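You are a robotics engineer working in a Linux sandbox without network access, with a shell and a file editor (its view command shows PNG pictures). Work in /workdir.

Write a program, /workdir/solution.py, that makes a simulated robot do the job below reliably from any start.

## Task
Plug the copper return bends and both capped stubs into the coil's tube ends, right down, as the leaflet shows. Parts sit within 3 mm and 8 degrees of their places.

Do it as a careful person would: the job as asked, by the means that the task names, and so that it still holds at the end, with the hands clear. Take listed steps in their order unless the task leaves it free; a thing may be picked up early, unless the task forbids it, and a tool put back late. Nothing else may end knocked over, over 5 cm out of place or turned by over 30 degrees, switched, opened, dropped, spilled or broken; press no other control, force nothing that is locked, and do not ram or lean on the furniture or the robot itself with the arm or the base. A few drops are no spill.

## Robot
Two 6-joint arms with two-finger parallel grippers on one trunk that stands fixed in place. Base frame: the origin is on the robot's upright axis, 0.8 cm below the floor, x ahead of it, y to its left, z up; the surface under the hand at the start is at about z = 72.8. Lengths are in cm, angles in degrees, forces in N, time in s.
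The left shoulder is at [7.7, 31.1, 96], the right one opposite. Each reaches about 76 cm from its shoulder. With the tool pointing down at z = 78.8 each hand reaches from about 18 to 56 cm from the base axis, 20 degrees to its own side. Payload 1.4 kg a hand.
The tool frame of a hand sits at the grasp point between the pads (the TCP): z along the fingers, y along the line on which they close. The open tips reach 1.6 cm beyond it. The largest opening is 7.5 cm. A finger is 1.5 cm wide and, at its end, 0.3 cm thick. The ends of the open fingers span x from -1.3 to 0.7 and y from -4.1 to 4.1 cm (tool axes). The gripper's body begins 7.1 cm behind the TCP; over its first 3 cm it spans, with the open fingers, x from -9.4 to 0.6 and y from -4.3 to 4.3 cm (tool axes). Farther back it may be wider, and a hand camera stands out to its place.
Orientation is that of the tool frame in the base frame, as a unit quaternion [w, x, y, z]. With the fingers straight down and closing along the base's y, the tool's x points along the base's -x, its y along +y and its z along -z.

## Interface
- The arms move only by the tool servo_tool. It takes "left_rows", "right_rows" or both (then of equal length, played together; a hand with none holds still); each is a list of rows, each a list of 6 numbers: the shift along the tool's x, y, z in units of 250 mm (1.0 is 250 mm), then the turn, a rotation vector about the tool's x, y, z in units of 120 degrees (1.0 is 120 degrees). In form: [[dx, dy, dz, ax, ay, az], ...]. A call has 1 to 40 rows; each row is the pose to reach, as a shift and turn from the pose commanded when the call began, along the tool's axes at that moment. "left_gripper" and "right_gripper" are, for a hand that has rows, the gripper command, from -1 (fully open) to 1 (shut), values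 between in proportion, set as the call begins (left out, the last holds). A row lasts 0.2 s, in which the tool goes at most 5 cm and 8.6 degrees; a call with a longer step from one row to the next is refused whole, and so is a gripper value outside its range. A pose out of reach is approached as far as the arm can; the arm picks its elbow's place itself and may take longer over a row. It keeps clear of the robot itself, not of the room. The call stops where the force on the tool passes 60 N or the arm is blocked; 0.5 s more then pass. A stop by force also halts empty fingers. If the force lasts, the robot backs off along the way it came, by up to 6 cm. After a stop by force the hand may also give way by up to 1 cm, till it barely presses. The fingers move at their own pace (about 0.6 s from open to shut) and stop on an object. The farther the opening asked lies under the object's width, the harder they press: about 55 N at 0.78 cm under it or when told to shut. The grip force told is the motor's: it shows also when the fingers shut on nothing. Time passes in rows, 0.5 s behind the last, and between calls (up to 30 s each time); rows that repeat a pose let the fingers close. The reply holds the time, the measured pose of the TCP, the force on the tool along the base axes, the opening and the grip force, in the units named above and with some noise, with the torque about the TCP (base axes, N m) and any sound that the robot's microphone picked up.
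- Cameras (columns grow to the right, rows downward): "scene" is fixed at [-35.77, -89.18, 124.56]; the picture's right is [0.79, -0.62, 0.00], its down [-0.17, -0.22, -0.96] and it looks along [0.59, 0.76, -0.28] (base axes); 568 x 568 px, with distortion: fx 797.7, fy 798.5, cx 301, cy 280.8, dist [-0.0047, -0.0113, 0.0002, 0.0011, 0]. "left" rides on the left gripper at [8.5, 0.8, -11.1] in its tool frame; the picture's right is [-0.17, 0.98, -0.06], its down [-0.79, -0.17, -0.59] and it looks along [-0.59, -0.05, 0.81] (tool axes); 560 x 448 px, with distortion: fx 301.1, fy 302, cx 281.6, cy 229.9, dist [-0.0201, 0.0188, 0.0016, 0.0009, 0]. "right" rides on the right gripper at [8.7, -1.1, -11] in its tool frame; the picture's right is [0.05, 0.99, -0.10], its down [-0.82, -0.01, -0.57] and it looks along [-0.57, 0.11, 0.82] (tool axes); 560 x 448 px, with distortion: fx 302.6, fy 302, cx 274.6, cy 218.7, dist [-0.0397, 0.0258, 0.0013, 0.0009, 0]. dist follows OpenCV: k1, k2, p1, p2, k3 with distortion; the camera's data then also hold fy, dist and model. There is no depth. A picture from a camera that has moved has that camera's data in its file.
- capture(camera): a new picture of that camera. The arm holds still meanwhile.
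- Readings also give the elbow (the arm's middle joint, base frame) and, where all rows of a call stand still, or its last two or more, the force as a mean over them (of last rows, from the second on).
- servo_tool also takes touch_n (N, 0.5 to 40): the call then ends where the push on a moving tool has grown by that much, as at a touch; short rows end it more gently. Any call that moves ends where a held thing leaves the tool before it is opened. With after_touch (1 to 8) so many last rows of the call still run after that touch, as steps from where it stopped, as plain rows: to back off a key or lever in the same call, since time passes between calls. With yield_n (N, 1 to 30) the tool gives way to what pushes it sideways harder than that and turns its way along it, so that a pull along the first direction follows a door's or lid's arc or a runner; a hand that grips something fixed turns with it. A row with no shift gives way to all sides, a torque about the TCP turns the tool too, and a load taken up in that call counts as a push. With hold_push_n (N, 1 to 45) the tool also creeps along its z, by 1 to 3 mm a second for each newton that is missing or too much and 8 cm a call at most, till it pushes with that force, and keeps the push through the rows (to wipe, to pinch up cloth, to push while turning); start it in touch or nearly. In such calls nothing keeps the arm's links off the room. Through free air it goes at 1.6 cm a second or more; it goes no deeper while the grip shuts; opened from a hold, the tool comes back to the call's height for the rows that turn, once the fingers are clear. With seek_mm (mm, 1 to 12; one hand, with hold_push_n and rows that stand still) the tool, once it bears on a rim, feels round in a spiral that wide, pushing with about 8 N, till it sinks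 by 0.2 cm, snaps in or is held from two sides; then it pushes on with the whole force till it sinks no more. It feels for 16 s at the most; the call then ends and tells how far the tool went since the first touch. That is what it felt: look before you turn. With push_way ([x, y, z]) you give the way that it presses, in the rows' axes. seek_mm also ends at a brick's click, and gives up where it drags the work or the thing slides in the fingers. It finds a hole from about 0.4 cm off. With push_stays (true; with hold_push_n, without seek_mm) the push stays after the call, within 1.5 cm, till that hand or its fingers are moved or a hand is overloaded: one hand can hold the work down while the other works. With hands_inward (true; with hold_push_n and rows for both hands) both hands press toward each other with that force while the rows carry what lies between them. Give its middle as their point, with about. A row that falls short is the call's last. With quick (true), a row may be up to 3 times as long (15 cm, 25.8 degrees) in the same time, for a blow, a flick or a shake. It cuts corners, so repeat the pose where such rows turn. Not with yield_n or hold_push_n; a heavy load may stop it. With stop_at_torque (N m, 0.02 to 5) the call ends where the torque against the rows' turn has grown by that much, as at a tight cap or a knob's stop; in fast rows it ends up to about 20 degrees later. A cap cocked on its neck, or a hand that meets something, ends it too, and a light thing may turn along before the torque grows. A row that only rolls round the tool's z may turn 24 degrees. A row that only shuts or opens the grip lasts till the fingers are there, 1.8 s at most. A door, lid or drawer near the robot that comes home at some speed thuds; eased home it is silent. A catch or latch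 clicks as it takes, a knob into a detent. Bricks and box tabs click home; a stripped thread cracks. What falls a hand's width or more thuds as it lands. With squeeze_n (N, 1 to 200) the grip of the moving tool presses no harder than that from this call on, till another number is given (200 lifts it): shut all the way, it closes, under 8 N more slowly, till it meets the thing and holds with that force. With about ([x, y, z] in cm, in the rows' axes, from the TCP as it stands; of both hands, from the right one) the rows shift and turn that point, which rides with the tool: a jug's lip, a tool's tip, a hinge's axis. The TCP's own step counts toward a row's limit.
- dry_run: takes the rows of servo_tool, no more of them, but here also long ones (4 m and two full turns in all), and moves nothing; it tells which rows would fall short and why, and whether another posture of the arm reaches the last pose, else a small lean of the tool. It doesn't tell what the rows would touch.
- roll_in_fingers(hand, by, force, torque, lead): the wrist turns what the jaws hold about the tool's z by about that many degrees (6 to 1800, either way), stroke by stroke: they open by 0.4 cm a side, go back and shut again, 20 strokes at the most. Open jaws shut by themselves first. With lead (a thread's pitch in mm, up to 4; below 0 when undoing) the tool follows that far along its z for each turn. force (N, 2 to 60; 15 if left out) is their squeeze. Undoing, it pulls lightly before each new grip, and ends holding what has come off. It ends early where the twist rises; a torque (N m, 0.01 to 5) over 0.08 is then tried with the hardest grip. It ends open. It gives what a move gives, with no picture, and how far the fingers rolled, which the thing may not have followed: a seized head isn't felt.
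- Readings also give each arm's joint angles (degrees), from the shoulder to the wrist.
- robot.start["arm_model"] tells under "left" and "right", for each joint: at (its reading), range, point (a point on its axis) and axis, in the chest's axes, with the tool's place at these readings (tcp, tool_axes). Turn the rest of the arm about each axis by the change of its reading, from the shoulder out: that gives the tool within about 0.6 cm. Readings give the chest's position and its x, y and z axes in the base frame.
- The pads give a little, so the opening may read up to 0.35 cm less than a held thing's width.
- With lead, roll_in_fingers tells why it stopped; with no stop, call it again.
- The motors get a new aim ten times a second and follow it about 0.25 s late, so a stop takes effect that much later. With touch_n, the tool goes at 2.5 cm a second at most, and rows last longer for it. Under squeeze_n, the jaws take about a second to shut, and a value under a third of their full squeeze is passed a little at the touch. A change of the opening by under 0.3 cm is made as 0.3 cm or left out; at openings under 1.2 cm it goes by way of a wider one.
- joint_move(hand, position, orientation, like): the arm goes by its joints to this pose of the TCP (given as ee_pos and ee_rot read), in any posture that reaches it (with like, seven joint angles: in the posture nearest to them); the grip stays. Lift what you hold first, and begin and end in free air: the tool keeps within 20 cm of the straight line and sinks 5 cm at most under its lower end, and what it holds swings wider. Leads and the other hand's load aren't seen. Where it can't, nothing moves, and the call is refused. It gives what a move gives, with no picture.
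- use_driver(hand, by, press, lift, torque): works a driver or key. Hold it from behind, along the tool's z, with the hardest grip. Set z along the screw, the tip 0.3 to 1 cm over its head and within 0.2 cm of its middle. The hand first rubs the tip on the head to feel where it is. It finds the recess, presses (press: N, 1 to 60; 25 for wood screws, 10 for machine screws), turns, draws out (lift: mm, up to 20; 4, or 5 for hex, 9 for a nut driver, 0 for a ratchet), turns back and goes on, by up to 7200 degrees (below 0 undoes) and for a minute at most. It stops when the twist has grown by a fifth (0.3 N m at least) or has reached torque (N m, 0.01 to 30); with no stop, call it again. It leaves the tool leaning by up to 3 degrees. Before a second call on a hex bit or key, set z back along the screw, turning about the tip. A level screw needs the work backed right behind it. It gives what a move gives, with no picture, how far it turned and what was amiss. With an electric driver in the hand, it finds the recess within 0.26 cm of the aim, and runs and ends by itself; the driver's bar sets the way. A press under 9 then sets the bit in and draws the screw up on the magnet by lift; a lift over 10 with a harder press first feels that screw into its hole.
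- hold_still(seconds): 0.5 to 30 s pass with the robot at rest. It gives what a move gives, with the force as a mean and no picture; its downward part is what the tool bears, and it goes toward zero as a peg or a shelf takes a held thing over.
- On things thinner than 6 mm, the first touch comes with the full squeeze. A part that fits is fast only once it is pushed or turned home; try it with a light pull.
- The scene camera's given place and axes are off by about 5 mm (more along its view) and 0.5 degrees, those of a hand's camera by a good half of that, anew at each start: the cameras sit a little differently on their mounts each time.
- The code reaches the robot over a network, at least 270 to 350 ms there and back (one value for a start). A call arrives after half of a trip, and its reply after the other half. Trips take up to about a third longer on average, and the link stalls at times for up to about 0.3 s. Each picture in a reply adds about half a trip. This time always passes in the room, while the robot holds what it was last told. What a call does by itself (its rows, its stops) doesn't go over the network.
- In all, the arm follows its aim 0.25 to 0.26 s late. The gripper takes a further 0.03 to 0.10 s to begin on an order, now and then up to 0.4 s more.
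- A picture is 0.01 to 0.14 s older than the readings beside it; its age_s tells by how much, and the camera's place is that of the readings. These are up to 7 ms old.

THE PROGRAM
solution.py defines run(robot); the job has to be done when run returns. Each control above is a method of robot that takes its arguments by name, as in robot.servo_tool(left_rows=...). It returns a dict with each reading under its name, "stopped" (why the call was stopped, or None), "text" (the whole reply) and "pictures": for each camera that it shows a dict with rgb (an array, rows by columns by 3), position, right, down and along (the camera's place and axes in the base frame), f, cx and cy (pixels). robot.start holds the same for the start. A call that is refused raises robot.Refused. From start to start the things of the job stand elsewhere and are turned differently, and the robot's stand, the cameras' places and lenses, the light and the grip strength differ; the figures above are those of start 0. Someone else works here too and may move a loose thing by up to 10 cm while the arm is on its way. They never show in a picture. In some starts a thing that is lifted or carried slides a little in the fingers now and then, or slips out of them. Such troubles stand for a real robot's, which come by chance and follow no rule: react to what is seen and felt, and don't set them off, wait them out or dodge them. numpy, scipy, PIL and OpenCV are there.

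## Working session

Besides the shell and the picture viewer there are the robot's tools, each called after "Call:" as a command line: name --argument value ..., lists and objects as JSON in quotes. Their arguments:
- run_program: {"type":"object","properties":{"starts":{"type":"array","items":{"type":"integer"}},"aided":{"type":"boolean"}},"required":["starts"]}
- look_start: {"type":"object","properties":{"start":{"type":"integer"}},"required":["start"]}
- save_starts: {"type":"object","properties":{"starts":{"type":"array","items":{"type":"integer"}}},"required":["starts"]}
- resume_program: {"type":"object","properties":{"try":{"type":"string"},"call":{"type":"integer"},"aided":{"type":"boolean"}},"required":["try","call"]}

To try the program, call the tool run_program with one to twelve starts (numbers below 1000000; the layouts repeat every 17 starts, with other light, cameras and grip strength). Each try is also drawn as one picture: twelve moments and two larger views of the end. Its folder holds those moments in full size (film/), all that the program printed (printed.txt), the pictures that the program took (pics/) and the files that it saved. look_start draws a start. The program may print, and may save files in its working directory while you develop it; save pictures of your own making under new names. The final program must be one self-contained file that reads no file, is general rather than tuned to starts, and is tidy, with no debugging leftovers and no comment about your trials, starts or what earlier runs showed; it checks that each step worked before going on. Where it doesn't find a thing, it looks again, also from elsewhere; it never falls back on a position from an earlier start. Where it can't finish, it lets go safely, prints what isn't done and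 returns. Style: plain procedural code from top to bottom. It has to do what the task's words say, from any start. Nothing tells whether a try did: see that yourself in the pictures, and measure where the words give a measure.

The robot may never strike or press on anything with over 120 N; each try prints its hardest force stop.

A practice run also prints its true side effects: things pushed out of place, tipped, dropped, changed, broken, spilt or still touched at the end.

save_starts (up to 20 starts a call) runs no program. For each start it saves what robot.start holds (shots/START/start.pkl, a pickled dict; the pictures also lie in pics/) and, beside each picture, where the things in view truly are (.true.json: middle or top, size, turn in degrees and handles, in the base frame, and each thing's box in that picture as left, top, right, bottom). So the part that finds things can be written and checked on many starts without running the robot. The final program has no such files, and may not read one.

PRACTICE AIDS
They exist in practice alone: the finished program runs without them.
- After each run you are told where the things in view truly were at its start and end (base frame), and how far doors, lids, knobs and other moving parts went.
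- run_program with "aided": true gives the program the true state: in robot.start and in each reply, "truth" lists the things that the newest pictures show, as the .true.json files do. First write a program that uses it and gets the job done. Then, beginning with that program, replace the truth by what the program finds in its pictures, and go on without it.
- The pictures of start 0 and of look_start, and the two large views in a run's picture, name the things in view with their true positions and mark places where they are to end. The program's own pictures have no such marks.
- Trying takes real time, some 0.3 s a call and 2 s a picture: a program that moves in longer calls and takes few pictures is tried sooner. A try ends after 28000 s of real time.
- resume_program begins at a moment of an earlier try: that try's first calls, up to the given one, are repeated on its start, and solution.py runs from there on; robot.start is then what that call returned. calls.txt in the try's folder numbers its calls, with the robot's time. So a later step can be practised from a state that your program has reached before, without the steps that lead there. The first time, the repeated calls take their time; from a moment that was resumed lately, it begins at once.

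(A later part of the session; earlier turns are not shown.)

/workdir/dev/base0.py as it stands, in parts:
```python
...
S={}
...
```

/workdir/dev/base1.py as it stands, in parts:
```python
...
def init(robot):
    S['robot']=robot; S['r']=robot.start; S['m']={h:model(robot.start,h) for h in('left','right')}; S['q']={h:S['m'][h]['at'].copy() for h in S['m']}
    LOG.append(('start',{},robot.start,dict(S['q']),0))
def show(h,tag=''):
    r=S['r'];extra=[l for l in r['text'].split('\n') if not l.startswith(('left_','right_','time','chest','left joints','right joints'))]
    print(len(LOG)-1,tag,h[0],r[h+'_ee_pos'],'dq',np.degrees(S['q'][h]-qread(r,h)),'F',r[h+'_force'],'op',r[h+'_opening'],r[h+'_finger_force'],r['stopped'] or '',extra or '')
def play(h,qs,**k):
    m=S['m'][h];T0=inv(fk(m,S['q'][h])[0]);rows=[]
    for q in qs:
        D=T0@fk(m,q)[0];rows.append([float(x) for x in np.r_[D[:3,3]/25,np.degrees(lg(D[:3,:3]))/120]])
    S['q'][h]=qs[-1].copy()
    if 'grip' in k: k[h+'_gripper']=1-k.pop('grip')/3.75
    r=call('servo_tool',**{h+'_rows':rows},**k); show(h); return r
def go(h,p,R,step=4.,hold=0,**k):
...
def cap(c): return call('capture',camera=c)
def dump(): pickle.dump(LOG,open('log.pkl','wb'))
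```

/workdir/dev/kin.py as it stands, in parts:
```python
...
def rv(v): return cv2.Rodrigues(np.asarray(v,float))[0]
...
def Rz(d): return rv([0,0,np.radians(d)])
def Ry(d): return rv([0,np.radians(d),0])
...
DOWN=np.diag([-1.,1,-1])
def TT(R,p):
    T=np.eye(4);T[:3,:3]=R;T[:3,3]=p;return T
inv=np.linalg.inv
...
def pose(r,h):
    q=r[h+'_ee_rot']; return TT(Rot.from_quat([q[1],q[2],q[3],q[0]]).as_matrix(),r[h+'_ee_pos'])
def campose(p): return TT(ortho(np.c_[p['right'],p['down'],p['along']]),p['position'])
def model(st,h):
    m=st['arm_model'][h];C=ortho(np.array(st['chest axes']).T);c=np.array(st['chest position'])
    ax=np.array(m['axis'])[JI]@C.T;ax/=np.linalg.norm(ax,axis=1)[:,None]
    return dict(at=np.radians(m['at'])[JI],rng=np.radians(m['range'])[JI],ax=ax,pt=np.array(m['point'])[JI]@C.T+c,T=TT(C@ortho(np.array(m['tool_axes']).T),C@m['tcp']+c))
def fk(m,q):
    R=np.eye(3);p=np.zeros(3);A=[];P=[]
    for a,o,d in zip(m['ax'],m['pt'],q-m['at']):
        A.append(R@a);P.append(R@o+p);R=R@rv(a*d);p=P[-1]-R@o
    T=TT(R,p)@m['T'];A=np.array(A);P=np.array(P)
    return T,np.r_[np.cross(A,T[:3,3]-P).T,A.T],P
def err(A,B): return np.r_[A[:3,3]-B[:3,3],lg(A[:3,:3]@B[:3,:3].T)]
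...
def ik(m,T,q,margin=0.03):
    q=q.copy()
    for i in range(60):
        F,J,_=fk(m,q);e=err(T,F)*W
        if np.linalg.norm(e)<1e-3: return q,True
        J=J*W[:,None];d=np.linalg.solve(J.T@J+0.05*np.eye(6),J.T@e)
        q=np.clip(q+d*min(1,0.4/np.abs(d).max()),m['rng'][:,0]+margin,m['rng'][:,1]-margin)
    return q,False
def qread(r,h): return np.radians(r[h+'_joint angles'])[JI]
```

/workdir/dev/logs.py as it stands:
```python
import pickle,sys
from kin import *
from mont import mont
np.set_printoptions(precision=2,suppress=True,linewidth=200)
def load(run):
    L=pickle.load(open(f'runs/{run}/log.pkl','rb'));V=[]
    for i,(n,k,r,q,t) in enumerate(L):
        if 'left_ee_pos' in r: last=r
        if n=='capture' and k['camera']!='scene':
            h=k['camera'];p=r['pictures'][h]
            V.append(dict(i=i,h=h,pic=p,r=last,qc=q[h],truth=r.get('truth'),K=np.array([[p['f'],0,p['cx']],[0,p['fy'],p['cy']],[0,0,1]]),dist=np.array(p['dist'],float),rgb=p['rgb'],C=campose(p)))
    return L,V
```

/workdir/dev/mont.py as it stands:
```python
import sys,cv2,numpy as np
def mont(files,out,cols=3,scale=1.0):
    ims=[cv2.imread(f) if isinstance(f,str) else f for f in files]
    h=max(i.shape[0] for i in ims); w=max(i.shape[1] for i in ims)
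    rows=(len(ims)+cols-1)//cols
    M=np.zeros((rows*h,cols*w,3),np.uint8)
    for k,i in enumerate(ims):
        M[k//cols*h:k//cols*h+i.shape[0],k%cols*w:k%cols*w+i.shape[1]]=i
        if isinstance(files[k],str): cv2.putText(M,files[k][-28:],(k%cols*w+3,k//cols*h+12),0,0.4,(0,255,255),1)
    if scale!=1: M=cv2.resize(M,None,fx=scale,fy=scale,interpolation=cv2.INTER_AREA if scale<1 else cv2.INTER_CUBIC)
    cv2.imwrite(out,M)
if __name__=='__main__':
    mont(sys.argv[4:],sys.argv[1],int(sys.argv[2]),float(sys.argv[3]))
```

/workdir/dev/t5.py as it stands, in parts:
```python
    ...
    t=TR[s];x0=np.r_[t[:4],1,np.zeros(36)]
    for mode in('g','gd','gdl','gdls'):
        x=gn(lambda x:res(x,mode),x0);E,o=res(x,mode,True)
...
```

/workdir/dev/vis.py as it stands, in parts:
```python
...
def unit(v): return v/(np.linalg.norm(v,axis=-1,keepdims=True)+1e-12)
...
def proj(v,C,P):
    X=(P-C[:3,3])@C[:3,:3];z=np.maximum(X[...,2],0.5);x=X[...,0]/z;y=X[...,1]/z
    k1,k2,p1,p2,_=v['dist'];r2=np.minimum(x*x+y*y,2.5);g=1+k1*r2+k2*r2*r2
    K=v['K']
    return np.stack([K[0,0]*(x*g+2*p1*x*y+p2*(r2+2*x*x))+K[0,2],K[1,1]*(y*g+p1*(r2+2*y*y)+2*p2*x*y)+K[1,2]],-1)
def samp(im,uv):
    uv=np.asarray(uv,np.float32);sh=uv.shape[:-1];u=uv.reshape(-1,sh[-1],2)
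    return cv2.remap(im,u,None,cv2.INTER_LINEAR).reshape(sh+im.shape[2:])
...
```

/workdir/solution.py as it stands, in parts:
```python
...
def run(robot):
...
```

```bash
cd /workdir; cat > dev/t6.py <<'E'
from logs import *
for run in('003_start1','005_start1','005_start7','005_start14'):
  L=pickle.load(open(f'runs/{run}/log.pkl','rb'));st=L[0][2]
  if run[2]=='3': continue
  for h in('left','right'):
    m=model(st,h);X=[];Y=[];D=[];qp=m['at']
    for n,k,r,q,t in L:
        if n=='servo_tool' and h+'_rows' in k:
            qr=qread(r,h);J=fk(m,qr)[1];tau=J.T@np.r_[np.array(r[h+'_force'])/100,r[h+'_moment']]
            X.append(np.degrees(q[h]-qr));Y.append(-tau);D.append(np.degrees(q[h]-qp)/len(k[h+'_rows']));qp=q[h]
    X,Y,D=map(np.array,(X,Y,D))
    print(run,h,'k Nm/rad',np.array([np.polyfit(X[:,j],Y[:,j],1)[0]*57.3 for j in range(6)]),'corr',np.array([np.corrcoef(X[:,j],Y[:,j])[0,1] for j in range(6)]))
    c=np.array([np.linalg.lstsq(np.c_[np.sign(D[:,j]),D[:,j],D[:,j]*0+1][abs(D[:,j])>1],X[:,j][abs(D[:,j])>1],rcond=None)[0] for j in range(6)]).T
    print('   fric',c[0],'lag',c[1],'off',c[2])
E
python3 dev/t6.py
```

```text
005_start1 left k Nm/rad [ 15.69 -15.11  49.12 -11.59   0.97   0.99] corr [ 0.2  -0.75  0.9  -0.72  0.26  0.29]
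   fric [0.29 1.15 0.79 0.78 0.65 0.78] lag [-0.03  0.01  0.02  0.27  0.28  0.22] off [-0.03 -0.01 -0.23  0.28 -0.04 -0.01]
005_start1 right k Nm/rad [ 11.39 -15.86  51.26 -13.42   0.77   0.72] corr [ 0.21 -0.68  0.92 -0.76  0.2   0.19]
   fric [0.21 1.58 0.85 1.17 0.93 0.47] lag [ 0.   -0.04  0.04  0.22  0.22  0.24] off [-0.03 -0.08 -0.14  0.18  0.05 -0.12]
005_start7 left k Nm/rad [ 14.93 -17.69  45.42 -11.94   1.56   0.98] corr [ 0.17 -0.76  0.92 -0.67  0.34  0.26]
   fric [0.28 1.34 1.17 0.76 0.61 0.59] lag [-0.04 -0.    0.02  0.28  0.28  0.25] off [-0.03  0.05 -0.32  0.44  0.03  0.02]
005_start7 right k Nm/rad [ 13.11 -19.85  42.77 -12.16  -0.32   1.26] corr [ 0.29 -0.8   0.9  -0.63 -0.08  0.32]
   fric [0.39 1.41 1.17 0.88 0.86 0.67] lag [ 0.   -0.02  0.02  0.26  0.25  0.24] off [-0.08  0.02 -0.3   0.01 -0.03 -0.06]
005_start14 left k Nm/rad [  4.08 -19.06  44.69 -11.98  -0.1    1.2 ] corr [ 0.09 -0.78  0.95 -0.81 -0.03  0.42]
   fric [0.39 1.05 1.11 0.84 0.63 0.87] lag [-0.03 -0.    0.02  0.32  0.23  0.21] off [ 0.01  0.01 -0.25  0.19  0.03  0.03]
005_start14 right k Nm/rad [ 35.09 -19.36  53.31 -15.33  -0.54   1.69] corr [ 0.43 -0.78  0.91 -0.77 -0.14  0.37]
   fric [0.14 1.81 1.07 1.22 0.82 0.81] lag [ 0.01 -0.06  0.01  0.2   0.22  0.2 ] off [-0.   -0.18 -0.06  0.11  0.07 -0.01]
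```

```bash
cd /workdir; cat > dev/t6.py <<'E'
from logs import *
for lam in (0.0,0.01,0.03,0.1):
  A=[];B=[]
  for run in('005_start1','005_start7','005_start14'):
    L=pickle.load(open(f'runs/{run}/log.pkl','rb'));st=L[0][2]
    for h in('left','right'):
      m=model(st,h)
      for n,k,r,q,t in L:
        if n=='servo_tool' and h+'_rows' in k:
            qr=qread(r,h);J=fk(m,qr)[1]*np.r_[.01,.01,.01,lam,lam,lam][:,None]
            A.append(-(np.linalg.pinv(J.T)*(q[h]-qr))[:3]);B.append(r[h+'_force'])
  A=np.concatenate(A);B=np.ravel(B);x=np.linalg.lstsq(A,B,rcond=None)[0];print(lam,x,np.std(B-A@x),np.std(B))
E
python3 dev/t6.py
cat dev/kin.py dev/base1.py | sed 's/^    print(len(LOG)-1/    0 and print(len(LOG)-1/' > solution.py; cat >> solution.py <<'E'
KP=np.array([80,80,80,10,10,10.])
def run(robot):
    init(robot)
    try:
        T={t['name']:t for t in robot.start['truth']}
        c=np.array(T['evaporator coil']['centre']);top=T['evaporator coil']['foot_top_z'][1]
        go('left',[26,42,98],Ry(-10)@DOWN)
        h='right'
        go(h,[c[0]-6,c[1]-10,93],Ry(-35)@Rz(90)@DOWN,hold=3)
        q0=S['q'][h].copy();u=np.radians([.5,1,1,1,1,1])
        x=0
        for d in [.3]*10+[-.3]*16+[.3]*6+[.1]*12:
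            x+=d;play(h,[q0+u*x]*2)
        for rep in range(4):
            play(h,[q0+u*(-1)**rep*2*np.array([1,1,-1,1,1,1])*a for a in(.3,.7,1,1.4,1.4)])
            play(h,[q0+u*a*(-1)**i for i,a in enumerate(np.r_[0,np.linspace(2,0,14)])]+[q0])
        go(h,[c[0]-6,c[1]-10,93],Ry(-35)@Rz(90)@DOWN,hold=3,grip=0)
        yaw=T['evaporator coil']['yaw']+90
        p=c+Rz(yaw)@[-0.5,-8.1,0];p[2]=top+3
        go(h,p,Ry(-15)@Rz(90)@Ry(-15)@DOWN,hold=3);cap(h)
    finally:
        dump()
E
```

```text
0.0 [29.54  4.83 76.95  1.04  6.16 -5.86] 1.1107258921226748 2.1039891779829705
0.01 [15.95 19.06  3.54  2.09 -3.3   0.06] 1.1390182284431172 2.1039891779829705
0.03 [15.95 19.06  3.54  2.09 -3.3   0.06] 1.139018228443125 2.1039891779829705
0.1 [15.95 19.06  3.54  2.09 -3.3   0.06] 1.139018228443121 2.1039891779829705
```

Call:
run_program --starts '[1]' --aided true

```text
start 1: the program crashed; ended at 62 s after 48 calls; force stops 0; side effects: none; picture: runs/006_start1/film.png
truly, at the start (base frame, cm): return bend middle [40.6, 4.6, 74.4], turned -58.0 degrees; return bend middle [38.5, 14.8, 74.4], turned 54.0 degrees; return bend middle [48.1, 26.5, 74.4], turned 86.0 degrees; return bend middle [52.9, 26.2, 74.4], turned 86.0 degrees; return bend middle [41.7, -27.0, 73.5], turned -2.0 degrees; return bend middle [45.1, -20.7, 74.4], turned 86.0 degrees; return bend middle [48.9, -28.2, 73.5], turned 166.0 degrees; yellow capped inlet stub middle [33.0, -20.7, 76.1], turned 67.0 degrees; blue capped outlet stub middle [32.1, -23.6, 76.1], turned 44.0 degrees; evaporator coil middle [49.0, 2.8, 78.9], turned -94.0 degrees; coil job board middle [44.2, 3.1, 72.6], turned -94.0 degrees; coil leaflet middle [64.7, -11.8, 84.9], turned -94.0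 degrees; sponge middle [56.1, -45.7, 73.3]
truly, at the end (base frame, cm): return bend middle [40.6, 4.6, 74.4], turned -58.0 degrees; return bend middle [38.5, 14.8, 74.4], turned 54.0 degrees; return bend middle [48.1, 26.5, 74.4], turned 86.0 degrees; return bend middle [52.9, 26.2, 74.4], turned 86.0 degrees; return bend middle [41.7, -27.0, 73.5], turned -2.0 degrees; return bend middle [45.1, -20.7, 74.4], turned 86.0 degrees; return bend middle [48.9, -28.2, 73.5], turned 166.0 degrees; yellow capped inlet stub middle [33.0, -20.7, 76.1], turned 67.0 degrees; blue capped outlet stub middle [32.1, -23.6, 76.1], turned 44.0 degrees; evaporator coil middle [49.0, 2.8, 78.9], turned -94.0 degrees; coil job board middle [44.2, 3.1, 72.6], turned -94.0 degrees; coil leaflet middle [64.7, -11.8, 84.9], turned -94.0 degrees; sponge middle [56.1, -45.7, 73.3]
Traceback (most recent call last):
  File "solution.py", line 85, in run
    play(h,[q0+u*a*(-1)**i for i,a in enumerate(np.r_[0,np.linspace(2,0,14)])]+[q0])
    ~~~~^^^^^^^^^^^^^^^^^^^^^^^^^^^^^^^^^^^^^^^^^^^^^^^^^^^^^^^^^^^^^^^^^^^^^^^^^^^^
  File "solution.py", line 58, in play
    r=call('servo_tool',**{h+'_rows':rows},**k); show(h); return r
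  File "solution.py", line 43, in call
    t=time.time(); r=getattr(S['robot'],name)(**k); LOG.append((name,k,r,dict(S['q']),time.time()-t))
                     ~~~~~~~~~~~~~~~~~~~~~~~~^^^^^
Refused: row 3 steps farther than a row can; nothing moved
```

```bash
cd /workdir; cat > dev/t7.py <<'E'
from logs import *
L=pickle.load(open(f'runs/006_start1/log.pkl','rb'));st=L[0][2];h='right';m=model(st,h);q0=L[2][3][h]
A=[];B=[]
for n,k,r,q,t in L[2:]:
    qr=qread(r,h);J=fk(m,qr)[1]
    print(np.degrees(q[h]-q0)[1:2],np.degrees(qr-q0),r[h+'_force'],r[h+'_moment'])
E
python3 dev/t7.py
```

```text
[0.] [-0.23 -0.84 -1.16  1.16 -0.9   0.85] [0.7, 1.2, 1.0] [0.0, 0.08, -0.02]
[0.3] [-0.13 -0.84 -0.66  1.06 -0.8   0.75] [0.0, 0.2, 0.5] [-0.01, 0.08, 0.01]
[0.6] [-0.13 -0.54 -0.36  1.06 -0.5   0.85] [0.3, -0.2, 2.3] [0.0, 0.09, 0.0]
[0.9] [ 0.17 -0.44  0.24  1.06 -0.1   0.85] [-0.6, -1.2, 2.5] [-0.01, 0.04, 0.04]
[1.2] [ 0.17  0.16  0.24  1.06 -0.1   0.95] [0.4, -0.4, 0.7] [0.01, 0.03, 0.07]
[1.5] [0.27 0.46 0.34 1.06 0.1  0.95] [-0.1, -0.7, 1.1] [0.04, 0.04, 0.07]
[1.8] [0.47 0.86 0.74 1.06 0.3  1.05] [0.3, -0.9, 1.6] [0.05, 0.0, 0.05]
[2.1] [0.57 1.26 0.94 1.36 0.7  1.55] [-0.8, -0.7, 1.4] [0.05, -0.03, 0.04]
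[2.4] [0.77 1.26 1.54 1.46 0.9  1.65] [0.9, 0.0, 1.0] [0.06, 0.02, 0.04]
[2.7] [0.77 1.56 1.64 1.96 1.3  2.05] [-0.6, 0.2, 1.2] [0.05, 0.0, 0.07]
[3.] [1.17 1.76 2.44 1.96 1.9  2.25] [0.4, 0.7, 1.4] [0.07, 0.01, 0.02]
[2.7] [1.07 1.86 2.44 1.96 2.   2.15] [-0.8, -2.1, 0.5] [0.07, 0.02, 0.01]
[2.4] [1.07 1.86 2.44 2.06 1.9  2.15] [-0.8, -1.3, 0.6] [0.02, -0.01, 0.02]
[2.1] [0.97 1.76 2.44 2.06 2.   2.05] [-0.8, -0.8, 0.4] [0.0, 0.02, -0.01]
[1.8] [0.87 1.76 1.94 2.06 2.   2.05] [-2.0, -2.5, -0.2] [0.01, -0.04, -0.01]
[1.5] [0.87 1.76 1.94 2.06 2.   2.05] [-1.2, -1.1, 0.0] [0.03, 0.02, -0.03]
[1.2] [0.87 1.76 1.74 2.06 2.   1.95] [-1.8, -1.8, -1.2] [-0.02, -0.02, -0.03]
[0.9] [0.67 1.66 1.74 1.76 2.   1.55] [-0.7, 0.4, -1.1] [-0.05, 0.0, -0.03]
[0.6] [0.67 1.66 1.74 1.66 1.4  1.15] [-1.7, -1.2, -1.5] [-0.02, 0.05, -0.04]
[0.3] [0.67 1.66 1.54 1.26 1.3  1.15] [-1.2, 0.1, -2.2] [-0.01, 0.02, -0.03]
[0.] [0.47 1.66 1.04 1.06 1.1  0.95] [-1.3, -1.2, -1.1] [-0.01, 0.04, -0.02]
[-0.3] [0.27 1.56 0.64 0.86 0.7  0.35] [0.5, -0.1, -1.9] [-0.06, -0.02, -0.03]
[-0.6] [0.17 1.16 0.34 0.76 0.3  0.25] [-0.2, -0.8, -1.9] [-0.08, -0.01, -0.03]
[-0.9] [ 0.07  0.96  0.14  0.06  0.1  -0.25] [-0.1, 0.1, -1.5] [-0.02, 0.02, -0.05]
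[-1.2] [-0.03  0.56 -0.06  0.06 -0.3  -0.35] [-0.7, 0.7, -1.0] [-0.06, 0.01, -0.05]
[-1.5] [-0.13  0.26 -0.16 -0.54 -0.4  -0.85] [0.6, 0.3, -1.7] [-0.02, 0.05, -0.04]
[-1.8] [-0.43  0.06 -0.66 -0.54 -0.9  -0.95] [-0.2, 0.3, -2.3] [-0.05, 0.01, -0.06]
[-1.5] [-0.43  0.06 -0.76 -0.84 -0.9  -1.05] [0.8, 2.8, -1.2] [-0.03, 0.04, -0.04]
[-1.2] [-0.43  0.06 -0.76 -0.94 -0.9  -0.95] [0.6, 0.7, -0.7] [-0.01, -0.02, 0.02]
[-0.9] [-0.33  0.06 -0.76 -0.84 -1.   -0.95] [-0.5, 0.7, -1.1] [0.02, -0.01, 0.03]
[-0.6] [-0.13  0.16 -0.76 -0.84 -0.9  -0.85] [0.0, 1.2, -0.1] [-0.02, 0.03, 0.02]
[-0.3] [-0.13  0.16 -0.76 -0.84 -1.   -0.85] [0.6, 0.5, 0.3] [0.01, 0.0, -0.01]
[0.] [-0.03  0.16 -0.76 -0.84 -0.9  -0.45] [1.1, 1.8, 1.7] [0.05, 0.03, 0.07]
[0.1] [-0.03  0.16 -0.76 -0.64 -0.9  -0.25] [0.1, -0.1, 0.3] [0.05, 0.06, 0.08]
[0.2] [-0.03  0.16 -0.66 -0.64 -0.9  -0.25] [1.1, 0.5, 0.8] [0.04, 0.02, 0.04]
[0.3] [ 0.07  0.26 -0.66 -0.24 -0.7  -0.05] [-0.1, -1.2, 1.4] [0.06, 0.02, 0.04]
[0.4] [ 0.07  0.26 -0.66 -0.24 -0.7   0.05] [0.7, 0.9, 0.6] [0.04, 0.02, 0.04]
[0.5] [ 0.07  0.26 -0.66 -0.24 -0.7   0.05] [0.9, -0.2, 1.2] [0.02, -0.01, 0.02]
[0.6] [ 0.07  0.26 -0.36  0.16 -0.4   0.25] [0.2, -0.4, 0.4] [0.02, 0.02, 0.07]
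[0.7] [ 0.07  0.26 -0.36  0.16 -0.4   0.25] [0.1, 0.1, 0.8] [0.06, -0.01, 0.07]
[0.8] [ 0.07  0.26 -0.16  0.16 -0.3   0.35] [0.1, 0.9, 0.2] [0.05, 0.03, 0.05]
[0.9] [ 0.17  0.26  0.14  0.16 -0.3   0.35] [0.1, -0.3, 1.1] [0.02, 0.03, 0.06]
[1.] [ 0.17  0.26  0.44  0.16 -0.3   0.35] [-0.3, 0.2, 0.7] [0.02, 0.03, 0.05]
[1.1] [ 0.17  0.26  0.44  0.16 -0.1   0.65] [-1.2, -2.0, 1.0] [0.05, 0.0, 0.03]
[1.2] [ 0.27  0.26  0.44  0.36 -0.    0.75] [0.2, 0.0, 0.1] [0.06, 0.05, 0.05]
[2.8] [ 0.97  1.76 -1.76  1.86  1.3   2.25] [-2.7, -1.9, -1.0] [0.1, 0.03, 0.04]
```

```bash
cd /workdir; cat dev/kin.py dev/base1.py | sed 's/^    print(len(LOG)-1/    0 and print(len(LOG)-1/' > solution.py; cat >> solution.py <<'E'
def qfine(h):
    m=S['m'][h];r=S['r'];q=qread(r,h);F,J,_=fk(m,q);w=np.array([100]*3+[900]*3)
    return q+np.linalg.lstsq(np.r_[J*w[:,None],np.eye(6)*1200],np.r_[err(pose(r,h),F)*w,np.zeros(6)],rcond=None)[0]
def run(robot):
    init(robot);rng=np.random.default_rng(1)
    try:
        go('left',[26,42,98],Ry(-10)@DOWN)
        h='right'
        go(h,[30,-45,98],Ry(-20)@DOWN)
        go(h,[40,-70,92],Rz(-50)@Ry(-35)@Rz(70)@DOWN,hold=3)
        q0=qfine(h);u=np.radians([.4,1.4,1.1,1,1.1,.8])
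        for i in range(130):
            q=qfine(h);sg=np.sign(q0-q+rng.normal(0,.015,6))
            if i<80: play(h,[q,q+u*sg*rng.uniform(.7,2.8,6),q])
            else: play(h,[q+sg*(u*.7+np.radians(rng.uniform(0,1.5,6)))]*3)
    finally:
        dump()
E
```

```text
(no output)
```

Call:
run_program --starts '[4,5]'

```text
start 4: the program crashed; ended at 9 s after 6 calls; force stops 0; side effects: none; picture: runs/007_start4/film.png
truly, at the start (base frame, cm): return bend middle [44.7, 29.3, 74.0], turned -68.0 degrees; return bend middle [48.5, 36.0, 74.0], turned 91.0 degrees; return bend middle [53.5, 36.1, 74.0], turned 91.0 degrees; return bend middle [61.1, 36.6, 74.0], turned -87.0 degrees; return bend middle [49.5, -12.7, 74.0], turned 91.0 degrees; return bend middle [54.4, -12.6, 74.0], turned 91.0 degrees; return bend middle [60.6, -20.4, 73.1], turned 78.0 degrees; yellow capped inlet stub middle [40.3, -13.8, 74.8], turned -56.0 degrees; blue capped outlet stub middle [44.4, -17.2, 75.7], turned 164.0 degrees
truly, at the end (base frame, cm): return bend middle [44.7, 29.3, 74.0], turned -68.0 degrees; return bend middle [48.5, 36.0, 74.0], turned 91.0 degrees; return bend middle [53.5, 36.1, 74.0], turned 91.0 degrees; return bend middle [61.1, 36.6, 74.0], turned -87.0 degrees; return bend middle [49.5, -12.7, 74.0], turned 91.0 degrees; return bend middle [54.4, -12.6, 74.0], turned 91.0 degrees; return bend middle [60.6, -20.4, 73.1], turned 78.0 degrees; yellow capped inlet stub middle [40.3, -13.8, 74.8], turned -56.0 degrees; blue capped outlet stub middle [44.4, -17.2, 75.7], turned 164.0 degrees
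Traceback (most recent call last):
  File "solution.py", line 83, in run
    if i<80: play(h,[q,q+u*sg*rng.uniform(.7,2.8,6),q])
             ~~~~^^^^^^^^^^^^^^^^^^^^^^^^^^^^^^^^^^^^^^
  File "solution.py", line 58, in play
    r=call('servo_tool',**{h+'_rows':rows},**k); show(h); return r
  File "solution.py", line 43, in call
    t=time.time(); r=getattr(S['robot'],name)(**k); LOG.append((name,k,r,dict(S['q']),time.time()-t))
                     ~~~~~~~~~~~~~~~~~~~~~~~~^^^^^
Refused: row 2 steps farther than a row can; nothing moved

start 5: the program crashed; ended at 9 s after 6 calls; force stops 0; side effects: none; picture: runs/007_start5/film.png
truly, at the start (base frame, cm): return bend middle [41.4, 30.1, 74.2], turned 75.0 degrees; return bend middle [45.3, 29.8, 74.2], turned -59.0 degrees; return bend middle [51.5, 39.0, 74.2], turned 94.0 degrees; return bend middle [56.2, 39.4, 74.2], turned 94.0 degrees; return bend middle [51.6, -15.1, 73.4], turned -84.0 degrees; return bend middle [55.1, -7.2, 74.2], turned 94.0 degrees; return bend middle [61.0, -14.4, 73.4], turned 137.0 degrees; yellow capped inlet stub middle [43.2, -6.6, 75.9], turned -177.0 degrees; blue capped outlet stub middle [43.7, -12.7, 75.9], turned -17.0 degrees
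truly, at the end (base frame, cm): return bend middle [41.4, 30.1, 74.2], turned 75.0 degrees; return bend middle [45.3, 29.8, 74.2], turned -59.0 degrees; return bend middle [51.5, 39.0, 74.2], turned 94.0 degrees; return bend middle [56.2, 39.4, 74.2], turned 94.0 degrees; return bend middle [51.6, -15.1, 73.4], turned -84.0 degrees; return bend middle [55.1, -7.2, 74.2], turned 94.0 degrees; return bend middle [61.0, -14.4, 73.4], turned 137.0 degrees; yellow capped inlet stub middle [43.2, -6.6, 75.9], turned -177.0 degrees; blue capped outlet stub middle [43.7, -12.7, 75.9], turned -17.0 degrees; evaporator coil middle [55.6, 16.1, 78.6], turned -86.0 degrees
Traceback (most recent call last):
  File "solution.py", line 83, in run
    if i<80: play(h,[q,q+u*sg*rng.uniform(.7,2.8,6),q])
             ~~~~^^^^^^^^^^^^^^^^^^^^^^^^^^^^^^^^^^^^^^
  File "solution.py", line 58, in play
    r=call('servo_tool',**{h+'_rows':rows},**k); show(h); return r
  File "solution.py", line 43, in call
    t=time.time(); r=getattr(S['robot'],name)(**k); LOG.append((name,k,r,dict(S['q']),time.time()-t))
                     ~~~~~~~~~~~~~~~~~~~~~~~~^^^^^
Refused: row 2 steps farther than a row can; nothing moved
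```

```bash
cd /workdir; sed -i 's/rng.uniform(.7,2.8,6),q\])/rng.uniform(.7,2.8,6),q],quick=True)/; s/6)))\]\*3)/6)))]*3,quick=True)/' solution.py; tail -6 solution.py
```

```text
        for i in range(130):
            q=qfine(h);sg=np.sign(q0-q+rng.normal(0,.015,6))
            if i<80: play(h,[q,q+u*sg*rng.uniform(.7,2.8,6),q],quick=True)
            else: play(h,[q+sg*(u*.7+np.radians(rng.uniform(0,1.5,6)))]*3,quick=True)
    finally:
        dump()
```

Call:
run_program --starts '[4]' --aided true

```text
start 4: the program ran to its end; ended at 190 s after 133 calls; force stops 0; side effects: none; picture: runs/008_start4/film.png
truly, at the start (base frame, cm): return bend middle [44.7, 29.3, 74.0], turned -68.0 degrees; return bend middle [48.5, 36.0, 74.0], turned 91.0 degrees; return bend middle [53.5, 36.1, 74.0], turned 91.0 degrees; return bend middle [61.1, 36.6, 74.0], turned -87.0 degrees; return bend middle [49.5, -12.7, 74.0], turned 91.0 degrees; return bend middle [54.4, -12.6, 74.0], turned 91.0 degrees; return bend middle [60.6, -20.4, 73.1], turned 78.0 degrees; yellow capped inlet stub middle [40.3, -13.8, 74.8], turned -56.0 degrees; blue capped outlet stub middle [44.4, -17.2, 75.7], turned 164.0 degrees
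truly, at the end (base frame, cm): return bend middle [44.7, 29.3, 74.0], turned -68.0 degrees; return bend middle [48.5, 36.0, 74.0], turned 91.0 degrees; return bend middle [53.5, 36.1, 74.0], turned 91.0 degrees; return bend middle [61.1, 36.6, 74.0], turned -87.0 degrees; return bend middle [49.5, -12.7, 74.0], turned 91.0 degrees; return bend middle [54.4, -12.6, 74.0], turned 91.0 degrees; return bend middle [60.6, -20.4, 73.1], turned 78.0 degrees; yellow capped inlet stub middle [40.3, -13.8, 74.8], turned -56.0 degrees; blue capped outlet stub middle [44.4, -17.2, 75.7], turned 164.0 degrees
```

```bash
cd /workdir; cat > dev/t7.py <<'E'
from logs import *
import glob
L=pickle.load(open(sorted(glob.glob('runs/*_start4/log.pkl'))[-1],'rb'));st=L[0][2];h='right';m=model(st,h)
def qfine(r):
    q=qread(r,h);F,J,_=fk(m,q);w=np.array([100]*3+[900]*3)
    return q+np.linalg.lstsq(np.r_[J*w[:,None],np.eye(6)*1200],np.r_[err(pose(r,h),F)*w,np.zeros(6)],rcond=None)[0]
ims=[np.full((300,300,3),255,np.uint8) for _ in range(12)]
for im in ims:
    for k in range(5): cv2.line(im,(k*60,0),(k*60,300),(200,200,200));cv2.line(im,(0,280-k*60),(300,280-k*60),(200,200,200))
for i in range(4,len(L)):
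    n,k,r,q,t=L[i];q0=qfine(L[i-1][2]);row=np.array(k['right_rows'][1])
    qa=ik(m,fk(m,L[i-1][3][h])[0]@TT(rv(np.radians(row[3:]*120)),row[:3]*25),q0)[0]
    a=np.degrees(qa-q0);d=np.degrees(qfine(r)-q0)*np.sign(a)
    for j in range(6): cv2.circle(ims[j+6*(i>=84)],(int(abs(a[j])*60),int(280-d[j]*120)),2,(0,0,255) if a[j]>0 else (255,0,0),-1)
mont(ims,'v/a.png',6);print(np.mean([l[4] for l in L[4:]]))
E
python3 dev/t7.py
```

```text
0.968217185827402
```

View /workdir/v/a.png

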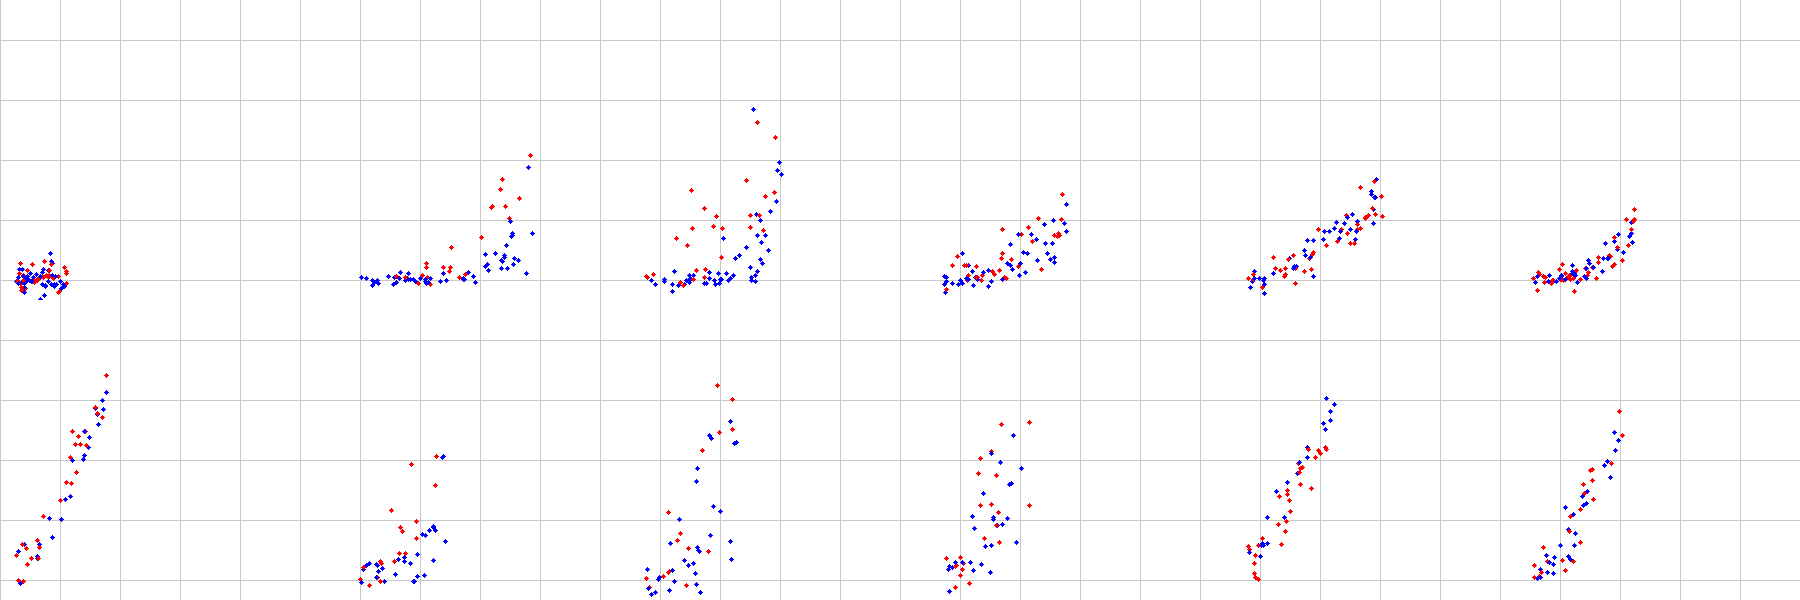

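```bash
cd /workdir; cat > dev/t8.py <<'E'
from logs import *
from vis import *
ims=[]
for s in(1,7,14):
  L,V=load(f'005_start{s}')
  for h in('left','right'):
    U=[v for v in V if v['h']==h and v['r'][h+'_opening']>7.4];v=U[0];Ct=inv(pose(v['r'],h))@v['C']
    im=np.mean([u['rgb'] for u in U],0).astype(np.float32);o=v['r'][h+'_opening']/2
    a,z=np.meshgrid(np.arange(-1,3.5,.025),np.arange(-7,2.5,.025));sg=-1 if h=='left' else 1
    A=samp(im,proj(v,Ct,np.stack([a*0+.6,sg*(o+a),z],-1)));B=samp(im,proj(v,Ct,np.stack([-a,a*0+sg*o,z],-1)));C=samp(im,proj(v,Ct,np.stack([a*0+.6,-sg*(o+a),z],-1)))
    for X in(A,B,C):
        X=np.uint8(np.clip(X*1.8,0,255));X[::40,::3]=(0,255,0);X[::3,::40]=(0,255,0);X[280]=(0,0,255);X[:,40]=(0,0,255);ims.append(X)
mont(ims,'v/a.png',9)
E
python3 dev/t8.py
```

```text
(no output)
```

View /workdir/v/a.png

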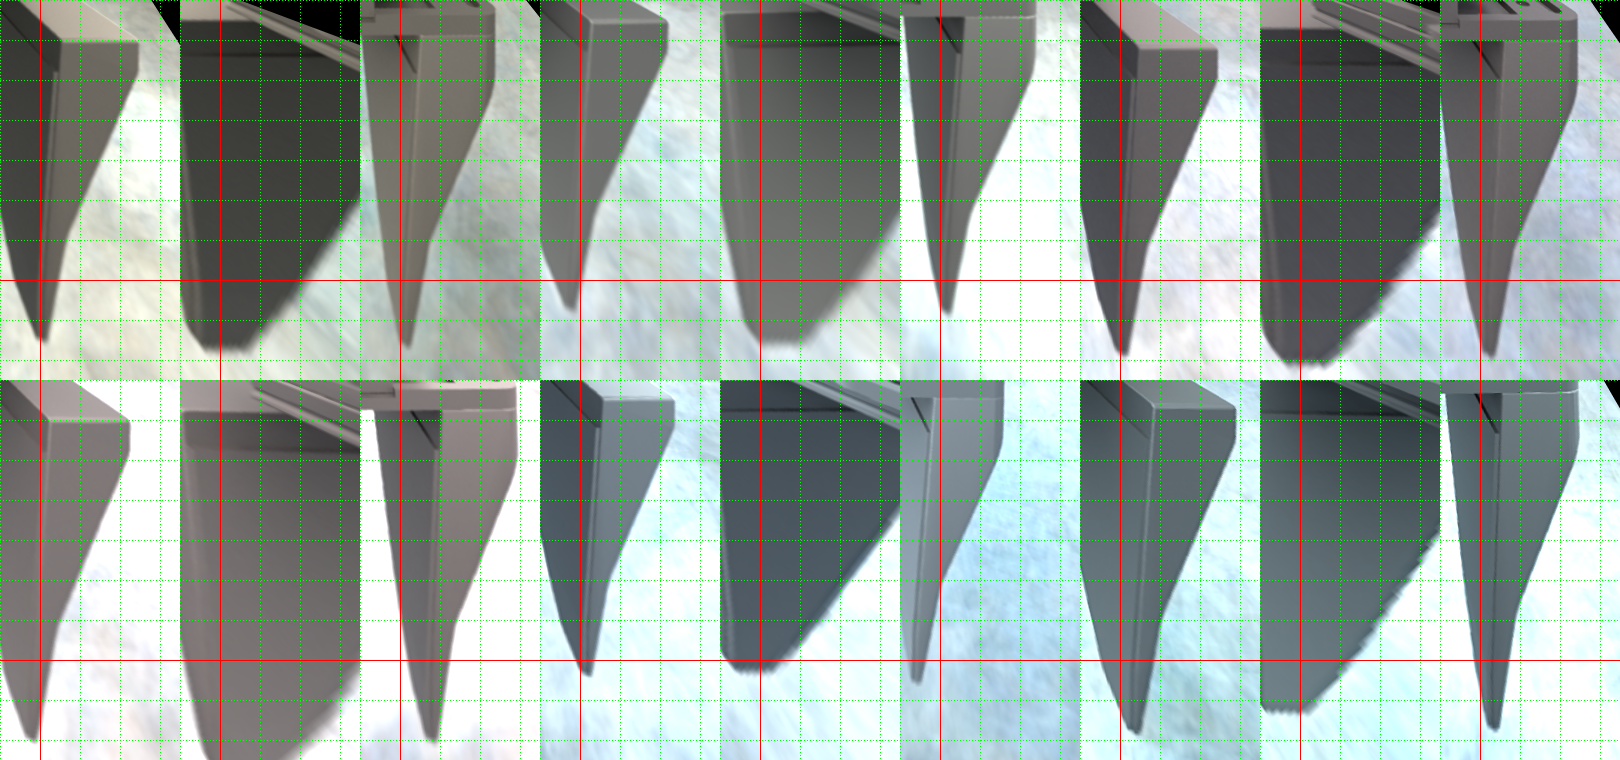

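```bash
cd /workdir; cat > dev/t9.py <<'E'
from logs import *
from vis import *
import os
F0=np.array([(0.7,2.35,-4.9),(0.6,0.65,-1.0),(0.45,0.18,1.55),(-0.4,0,1.55),(-1.8,0.08,0),(-4.6,0.25,-3.2)])
NS=[12,10,2,6,8]
def outline(F,o):
    P=[];Tn=[];sg=[]
    for s in(-1,1):
        Q=(F+[0,o,0])*[1,s,1]
        for a,b,n in zip(Q,Q[1:],NS):
            for t in (np.arange(n)+.5)/n: P.append(a+t*(b-a));Tn.append(s*(b-a))
    return np.array(P),np.array(Tn)
def nrm(v,C,P,Tn):
    uv=proj(v,C,P);t=unit(proj(v,C,P+0.01*Tn)-uv);return uv,np.c_[-t[:,1],t[:,0]]
def fedge(v,uv,n,w):
    o=np.arange(-w-1,w+1.01,.5);im=samp(v['im'],uv[:,None]+o[:,None]*n[:,None]);mag=np.linalg.norm(im[:,2:]-im[:,:-2],axis=2)
    k=(mag/(im[:,1:-1].mean(-1)+10))[:,1:-1].argmax(1)+1;i=np.arange(len(k))
    for _ in range(2): k=np.clip(k-1+np.argmax([mag[i,k-1],mag[i,k],mag[i,k+1]],0),1,mag.shape[1]-2)
    a,b,c=mag[i,k-1],mag[i,k],mag[i,k+1]
    return o[1:-1][k]+.5*np.clip(.5*(a-c)/(a-2*b+c-1e-6),-1,1),np.clip(b/8,0,1)
SG=np.array([.2,.2,.35,.005,.005,.005])
def mnt(v,x): return v['Ct']@TT(rv(x[3:]),x[:3])
cams=[]
for s in sorted(map(int,os.listdir('shots'))):
    st=pickle.load(open(f'shots/{s}/start.pkl','rb'))
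    for h in('left','right'):
        p=st['pictures'][h];v=dict(s=s,K=np.array([[p['f'],0,p['cx']],[0,p['fy'],p['cy']],[0,0,1]]),dist=p['dist'],Ct=inv(pose(st,h))@campose(p),o=st[h+'_opening']/2)
        im=p['rgb'] if s not in(1,7,14) else np.mean([u['rgb'] for u in load(f'005_start{s}')[1] if u['h']==h and u['r'][h+'_opening']>7.4],0)
        v['im']=cv2.GaussianBlur(128*(np.float32(im)/128)**2.2,(0,0),.6);lgm=cv2.GaussianBlur(np.log(np.float32(im)+10),(0,0),1.2)
        P,Tn=outline(F0,v['o']);uv,n=nrm(v,v['Ct'],P,Tn)
        D=np.stack(np.meshgrid(np.arange(-.8,.81,.08),np.arange(-.8,.81,.08),np.arange(-1.2,1.21,.2)),-1).reshape(-1,3)
        uv=proj(v,v['Ct'],P[None]-(D@v['Ct'][:3,:3].T)[:,None]);sc=np.minimum(np.linalg.norm(samp(lgm,uv+1.5*n)-samp(lgm,uv-1.5*n),axis=2),.6).mean(1)
        v['x']=np.r_[D[sc.argmax()],0,0,0];cams.append(v)
F=F0.copy()
for w in(4,3,2,2,2,2):
    A=np.diag(np.tile([1/.15**2,1/.2**2,1/.3**2],6));b=-A@(F-F0).ravel()
    for v in cams:
        P,Tn=outline(F,v['o']);uv,n=nrm(v,mnt(v,v['x']),P,Tn);d,q=fedge(v,uv,n,w)
        f=lambda x,F:((proj(v,mnt(v,x),outline(F,v['o'])[0])-uv)*n).sum(1)
        Jx=np.array([f(v['x']+1e-4*e,F)/1e-4 for e in np.eye(6)]).T;Jf=np.array([f(v['x'],F+1e-4*e.reshape(6,3))/1e-4 for e in np.eye(18)]).T
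        wt=q/(1+(d/(.25*w))**2)/.7**2;Axx=Jx.T@(Jx*wt[:,None])+np.diag(SG**-2.);Axf=Jx.T@(Jf*wt[:,None]);bx=Jx.T@(wt*d)-v['x']/SG**2
        A+=Jf.T@(Jf*wt[:,None])-Axf.T@inv(Axx)@Axf;b+=Jf.T@(wt*d)-Axf.T@inv(Axx)@bx;v['t']=(Axx,Axf,bx);v['e']=np.median(abs(d))
    dF=np.linalg.solve(A,b);F+=dF.reshape(6,3)
    for v in cams: v['x']=v['x']+np.linalg.solve(v['t'][0],v['t'][2]-v['t'][1]@dF)
np.set_printoptions(precision=3)
print(F.round(3).tolist());X=np.array([v['x'] for v in cams]);print(X.mean(0),X.std(0),np.abs(X).max(0),np.percentile([v['e'] for v in cams],[10,50,90,100]))
print(np.sqrt(np.diag(inv(cams[0]['t'][0]))))
for v in cams:
    if v['s'] in(1,7,14): print(v['s'],v['x'],v['e'])
E
OMP_NUM_THREADS=1 python3 dev/t9.py; sed -i "s/for mode in('g','gd','gdl','gdls')/for mode in('gd',)/; s/^        print(s,h,mode.ljust.*/        print(s,h,x[5:11])/" dev/t5.py; OMP_NUM_THREADS=1 python3 dev/t5.py
```

```text
[[0.738, 2.208, -5.015], [0.62, 0.737, -1.196], [0.593, 0.162, 1.986], [-0.405, -0.047, 1.502], [-1.777, -0.025, 0.111], [-4.627, 0.162, -3.116]]
[0.131 0.011 0.016 0.    0.002 0.   ] [0.167 0.209 0.335 0.003 0.002 0.003] [0.428 0.567 0.778 0.01  0.006 0.008] [0.129 0.234 0.494 1.145]
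[0.067 0.041 0.033 0.003 0.004 0.003]
1 [-0.04   0.123 -0.005 -0.    -0.     0.001] 0.09108735248446465
1 [ 0.272  0.067  0.538 -0.003  0.004  0.001] 0.09952124208211899
7 [-0.13   0.138 -0.141 -0.005  0.001  0.002] 0.10137702897191048
7 [ 0.261 -0.028 -0.028 -0.001  0.003 -0.001] 0.0984005555510521
14 [ 0.246 -0.286 -0.087 -0.     0.004  0.002] 0.10677358508110046
14 [-0.257 -0.218  0.344 -0.004  0.003  0.004] 0.1457272320985794
1 left [ 0.    0.34 -0.44 -0.06 -0.1  -0.06]
1 right [ 0.27  0.1   0.23 -0.1   0.18  0.02]
7 left [-0.15  0.26 -0.48 -0.25  0.13  0.1 ]
7 right [ 0.47  0.25 -0.5   0.06 -0.07 -0.13]
14 left [ 0.17  0.08 -0.62  0.17  0.23  0.18]
14 right [-0.24 -0.14  0.31 -0.28  0.19  0.16]
```

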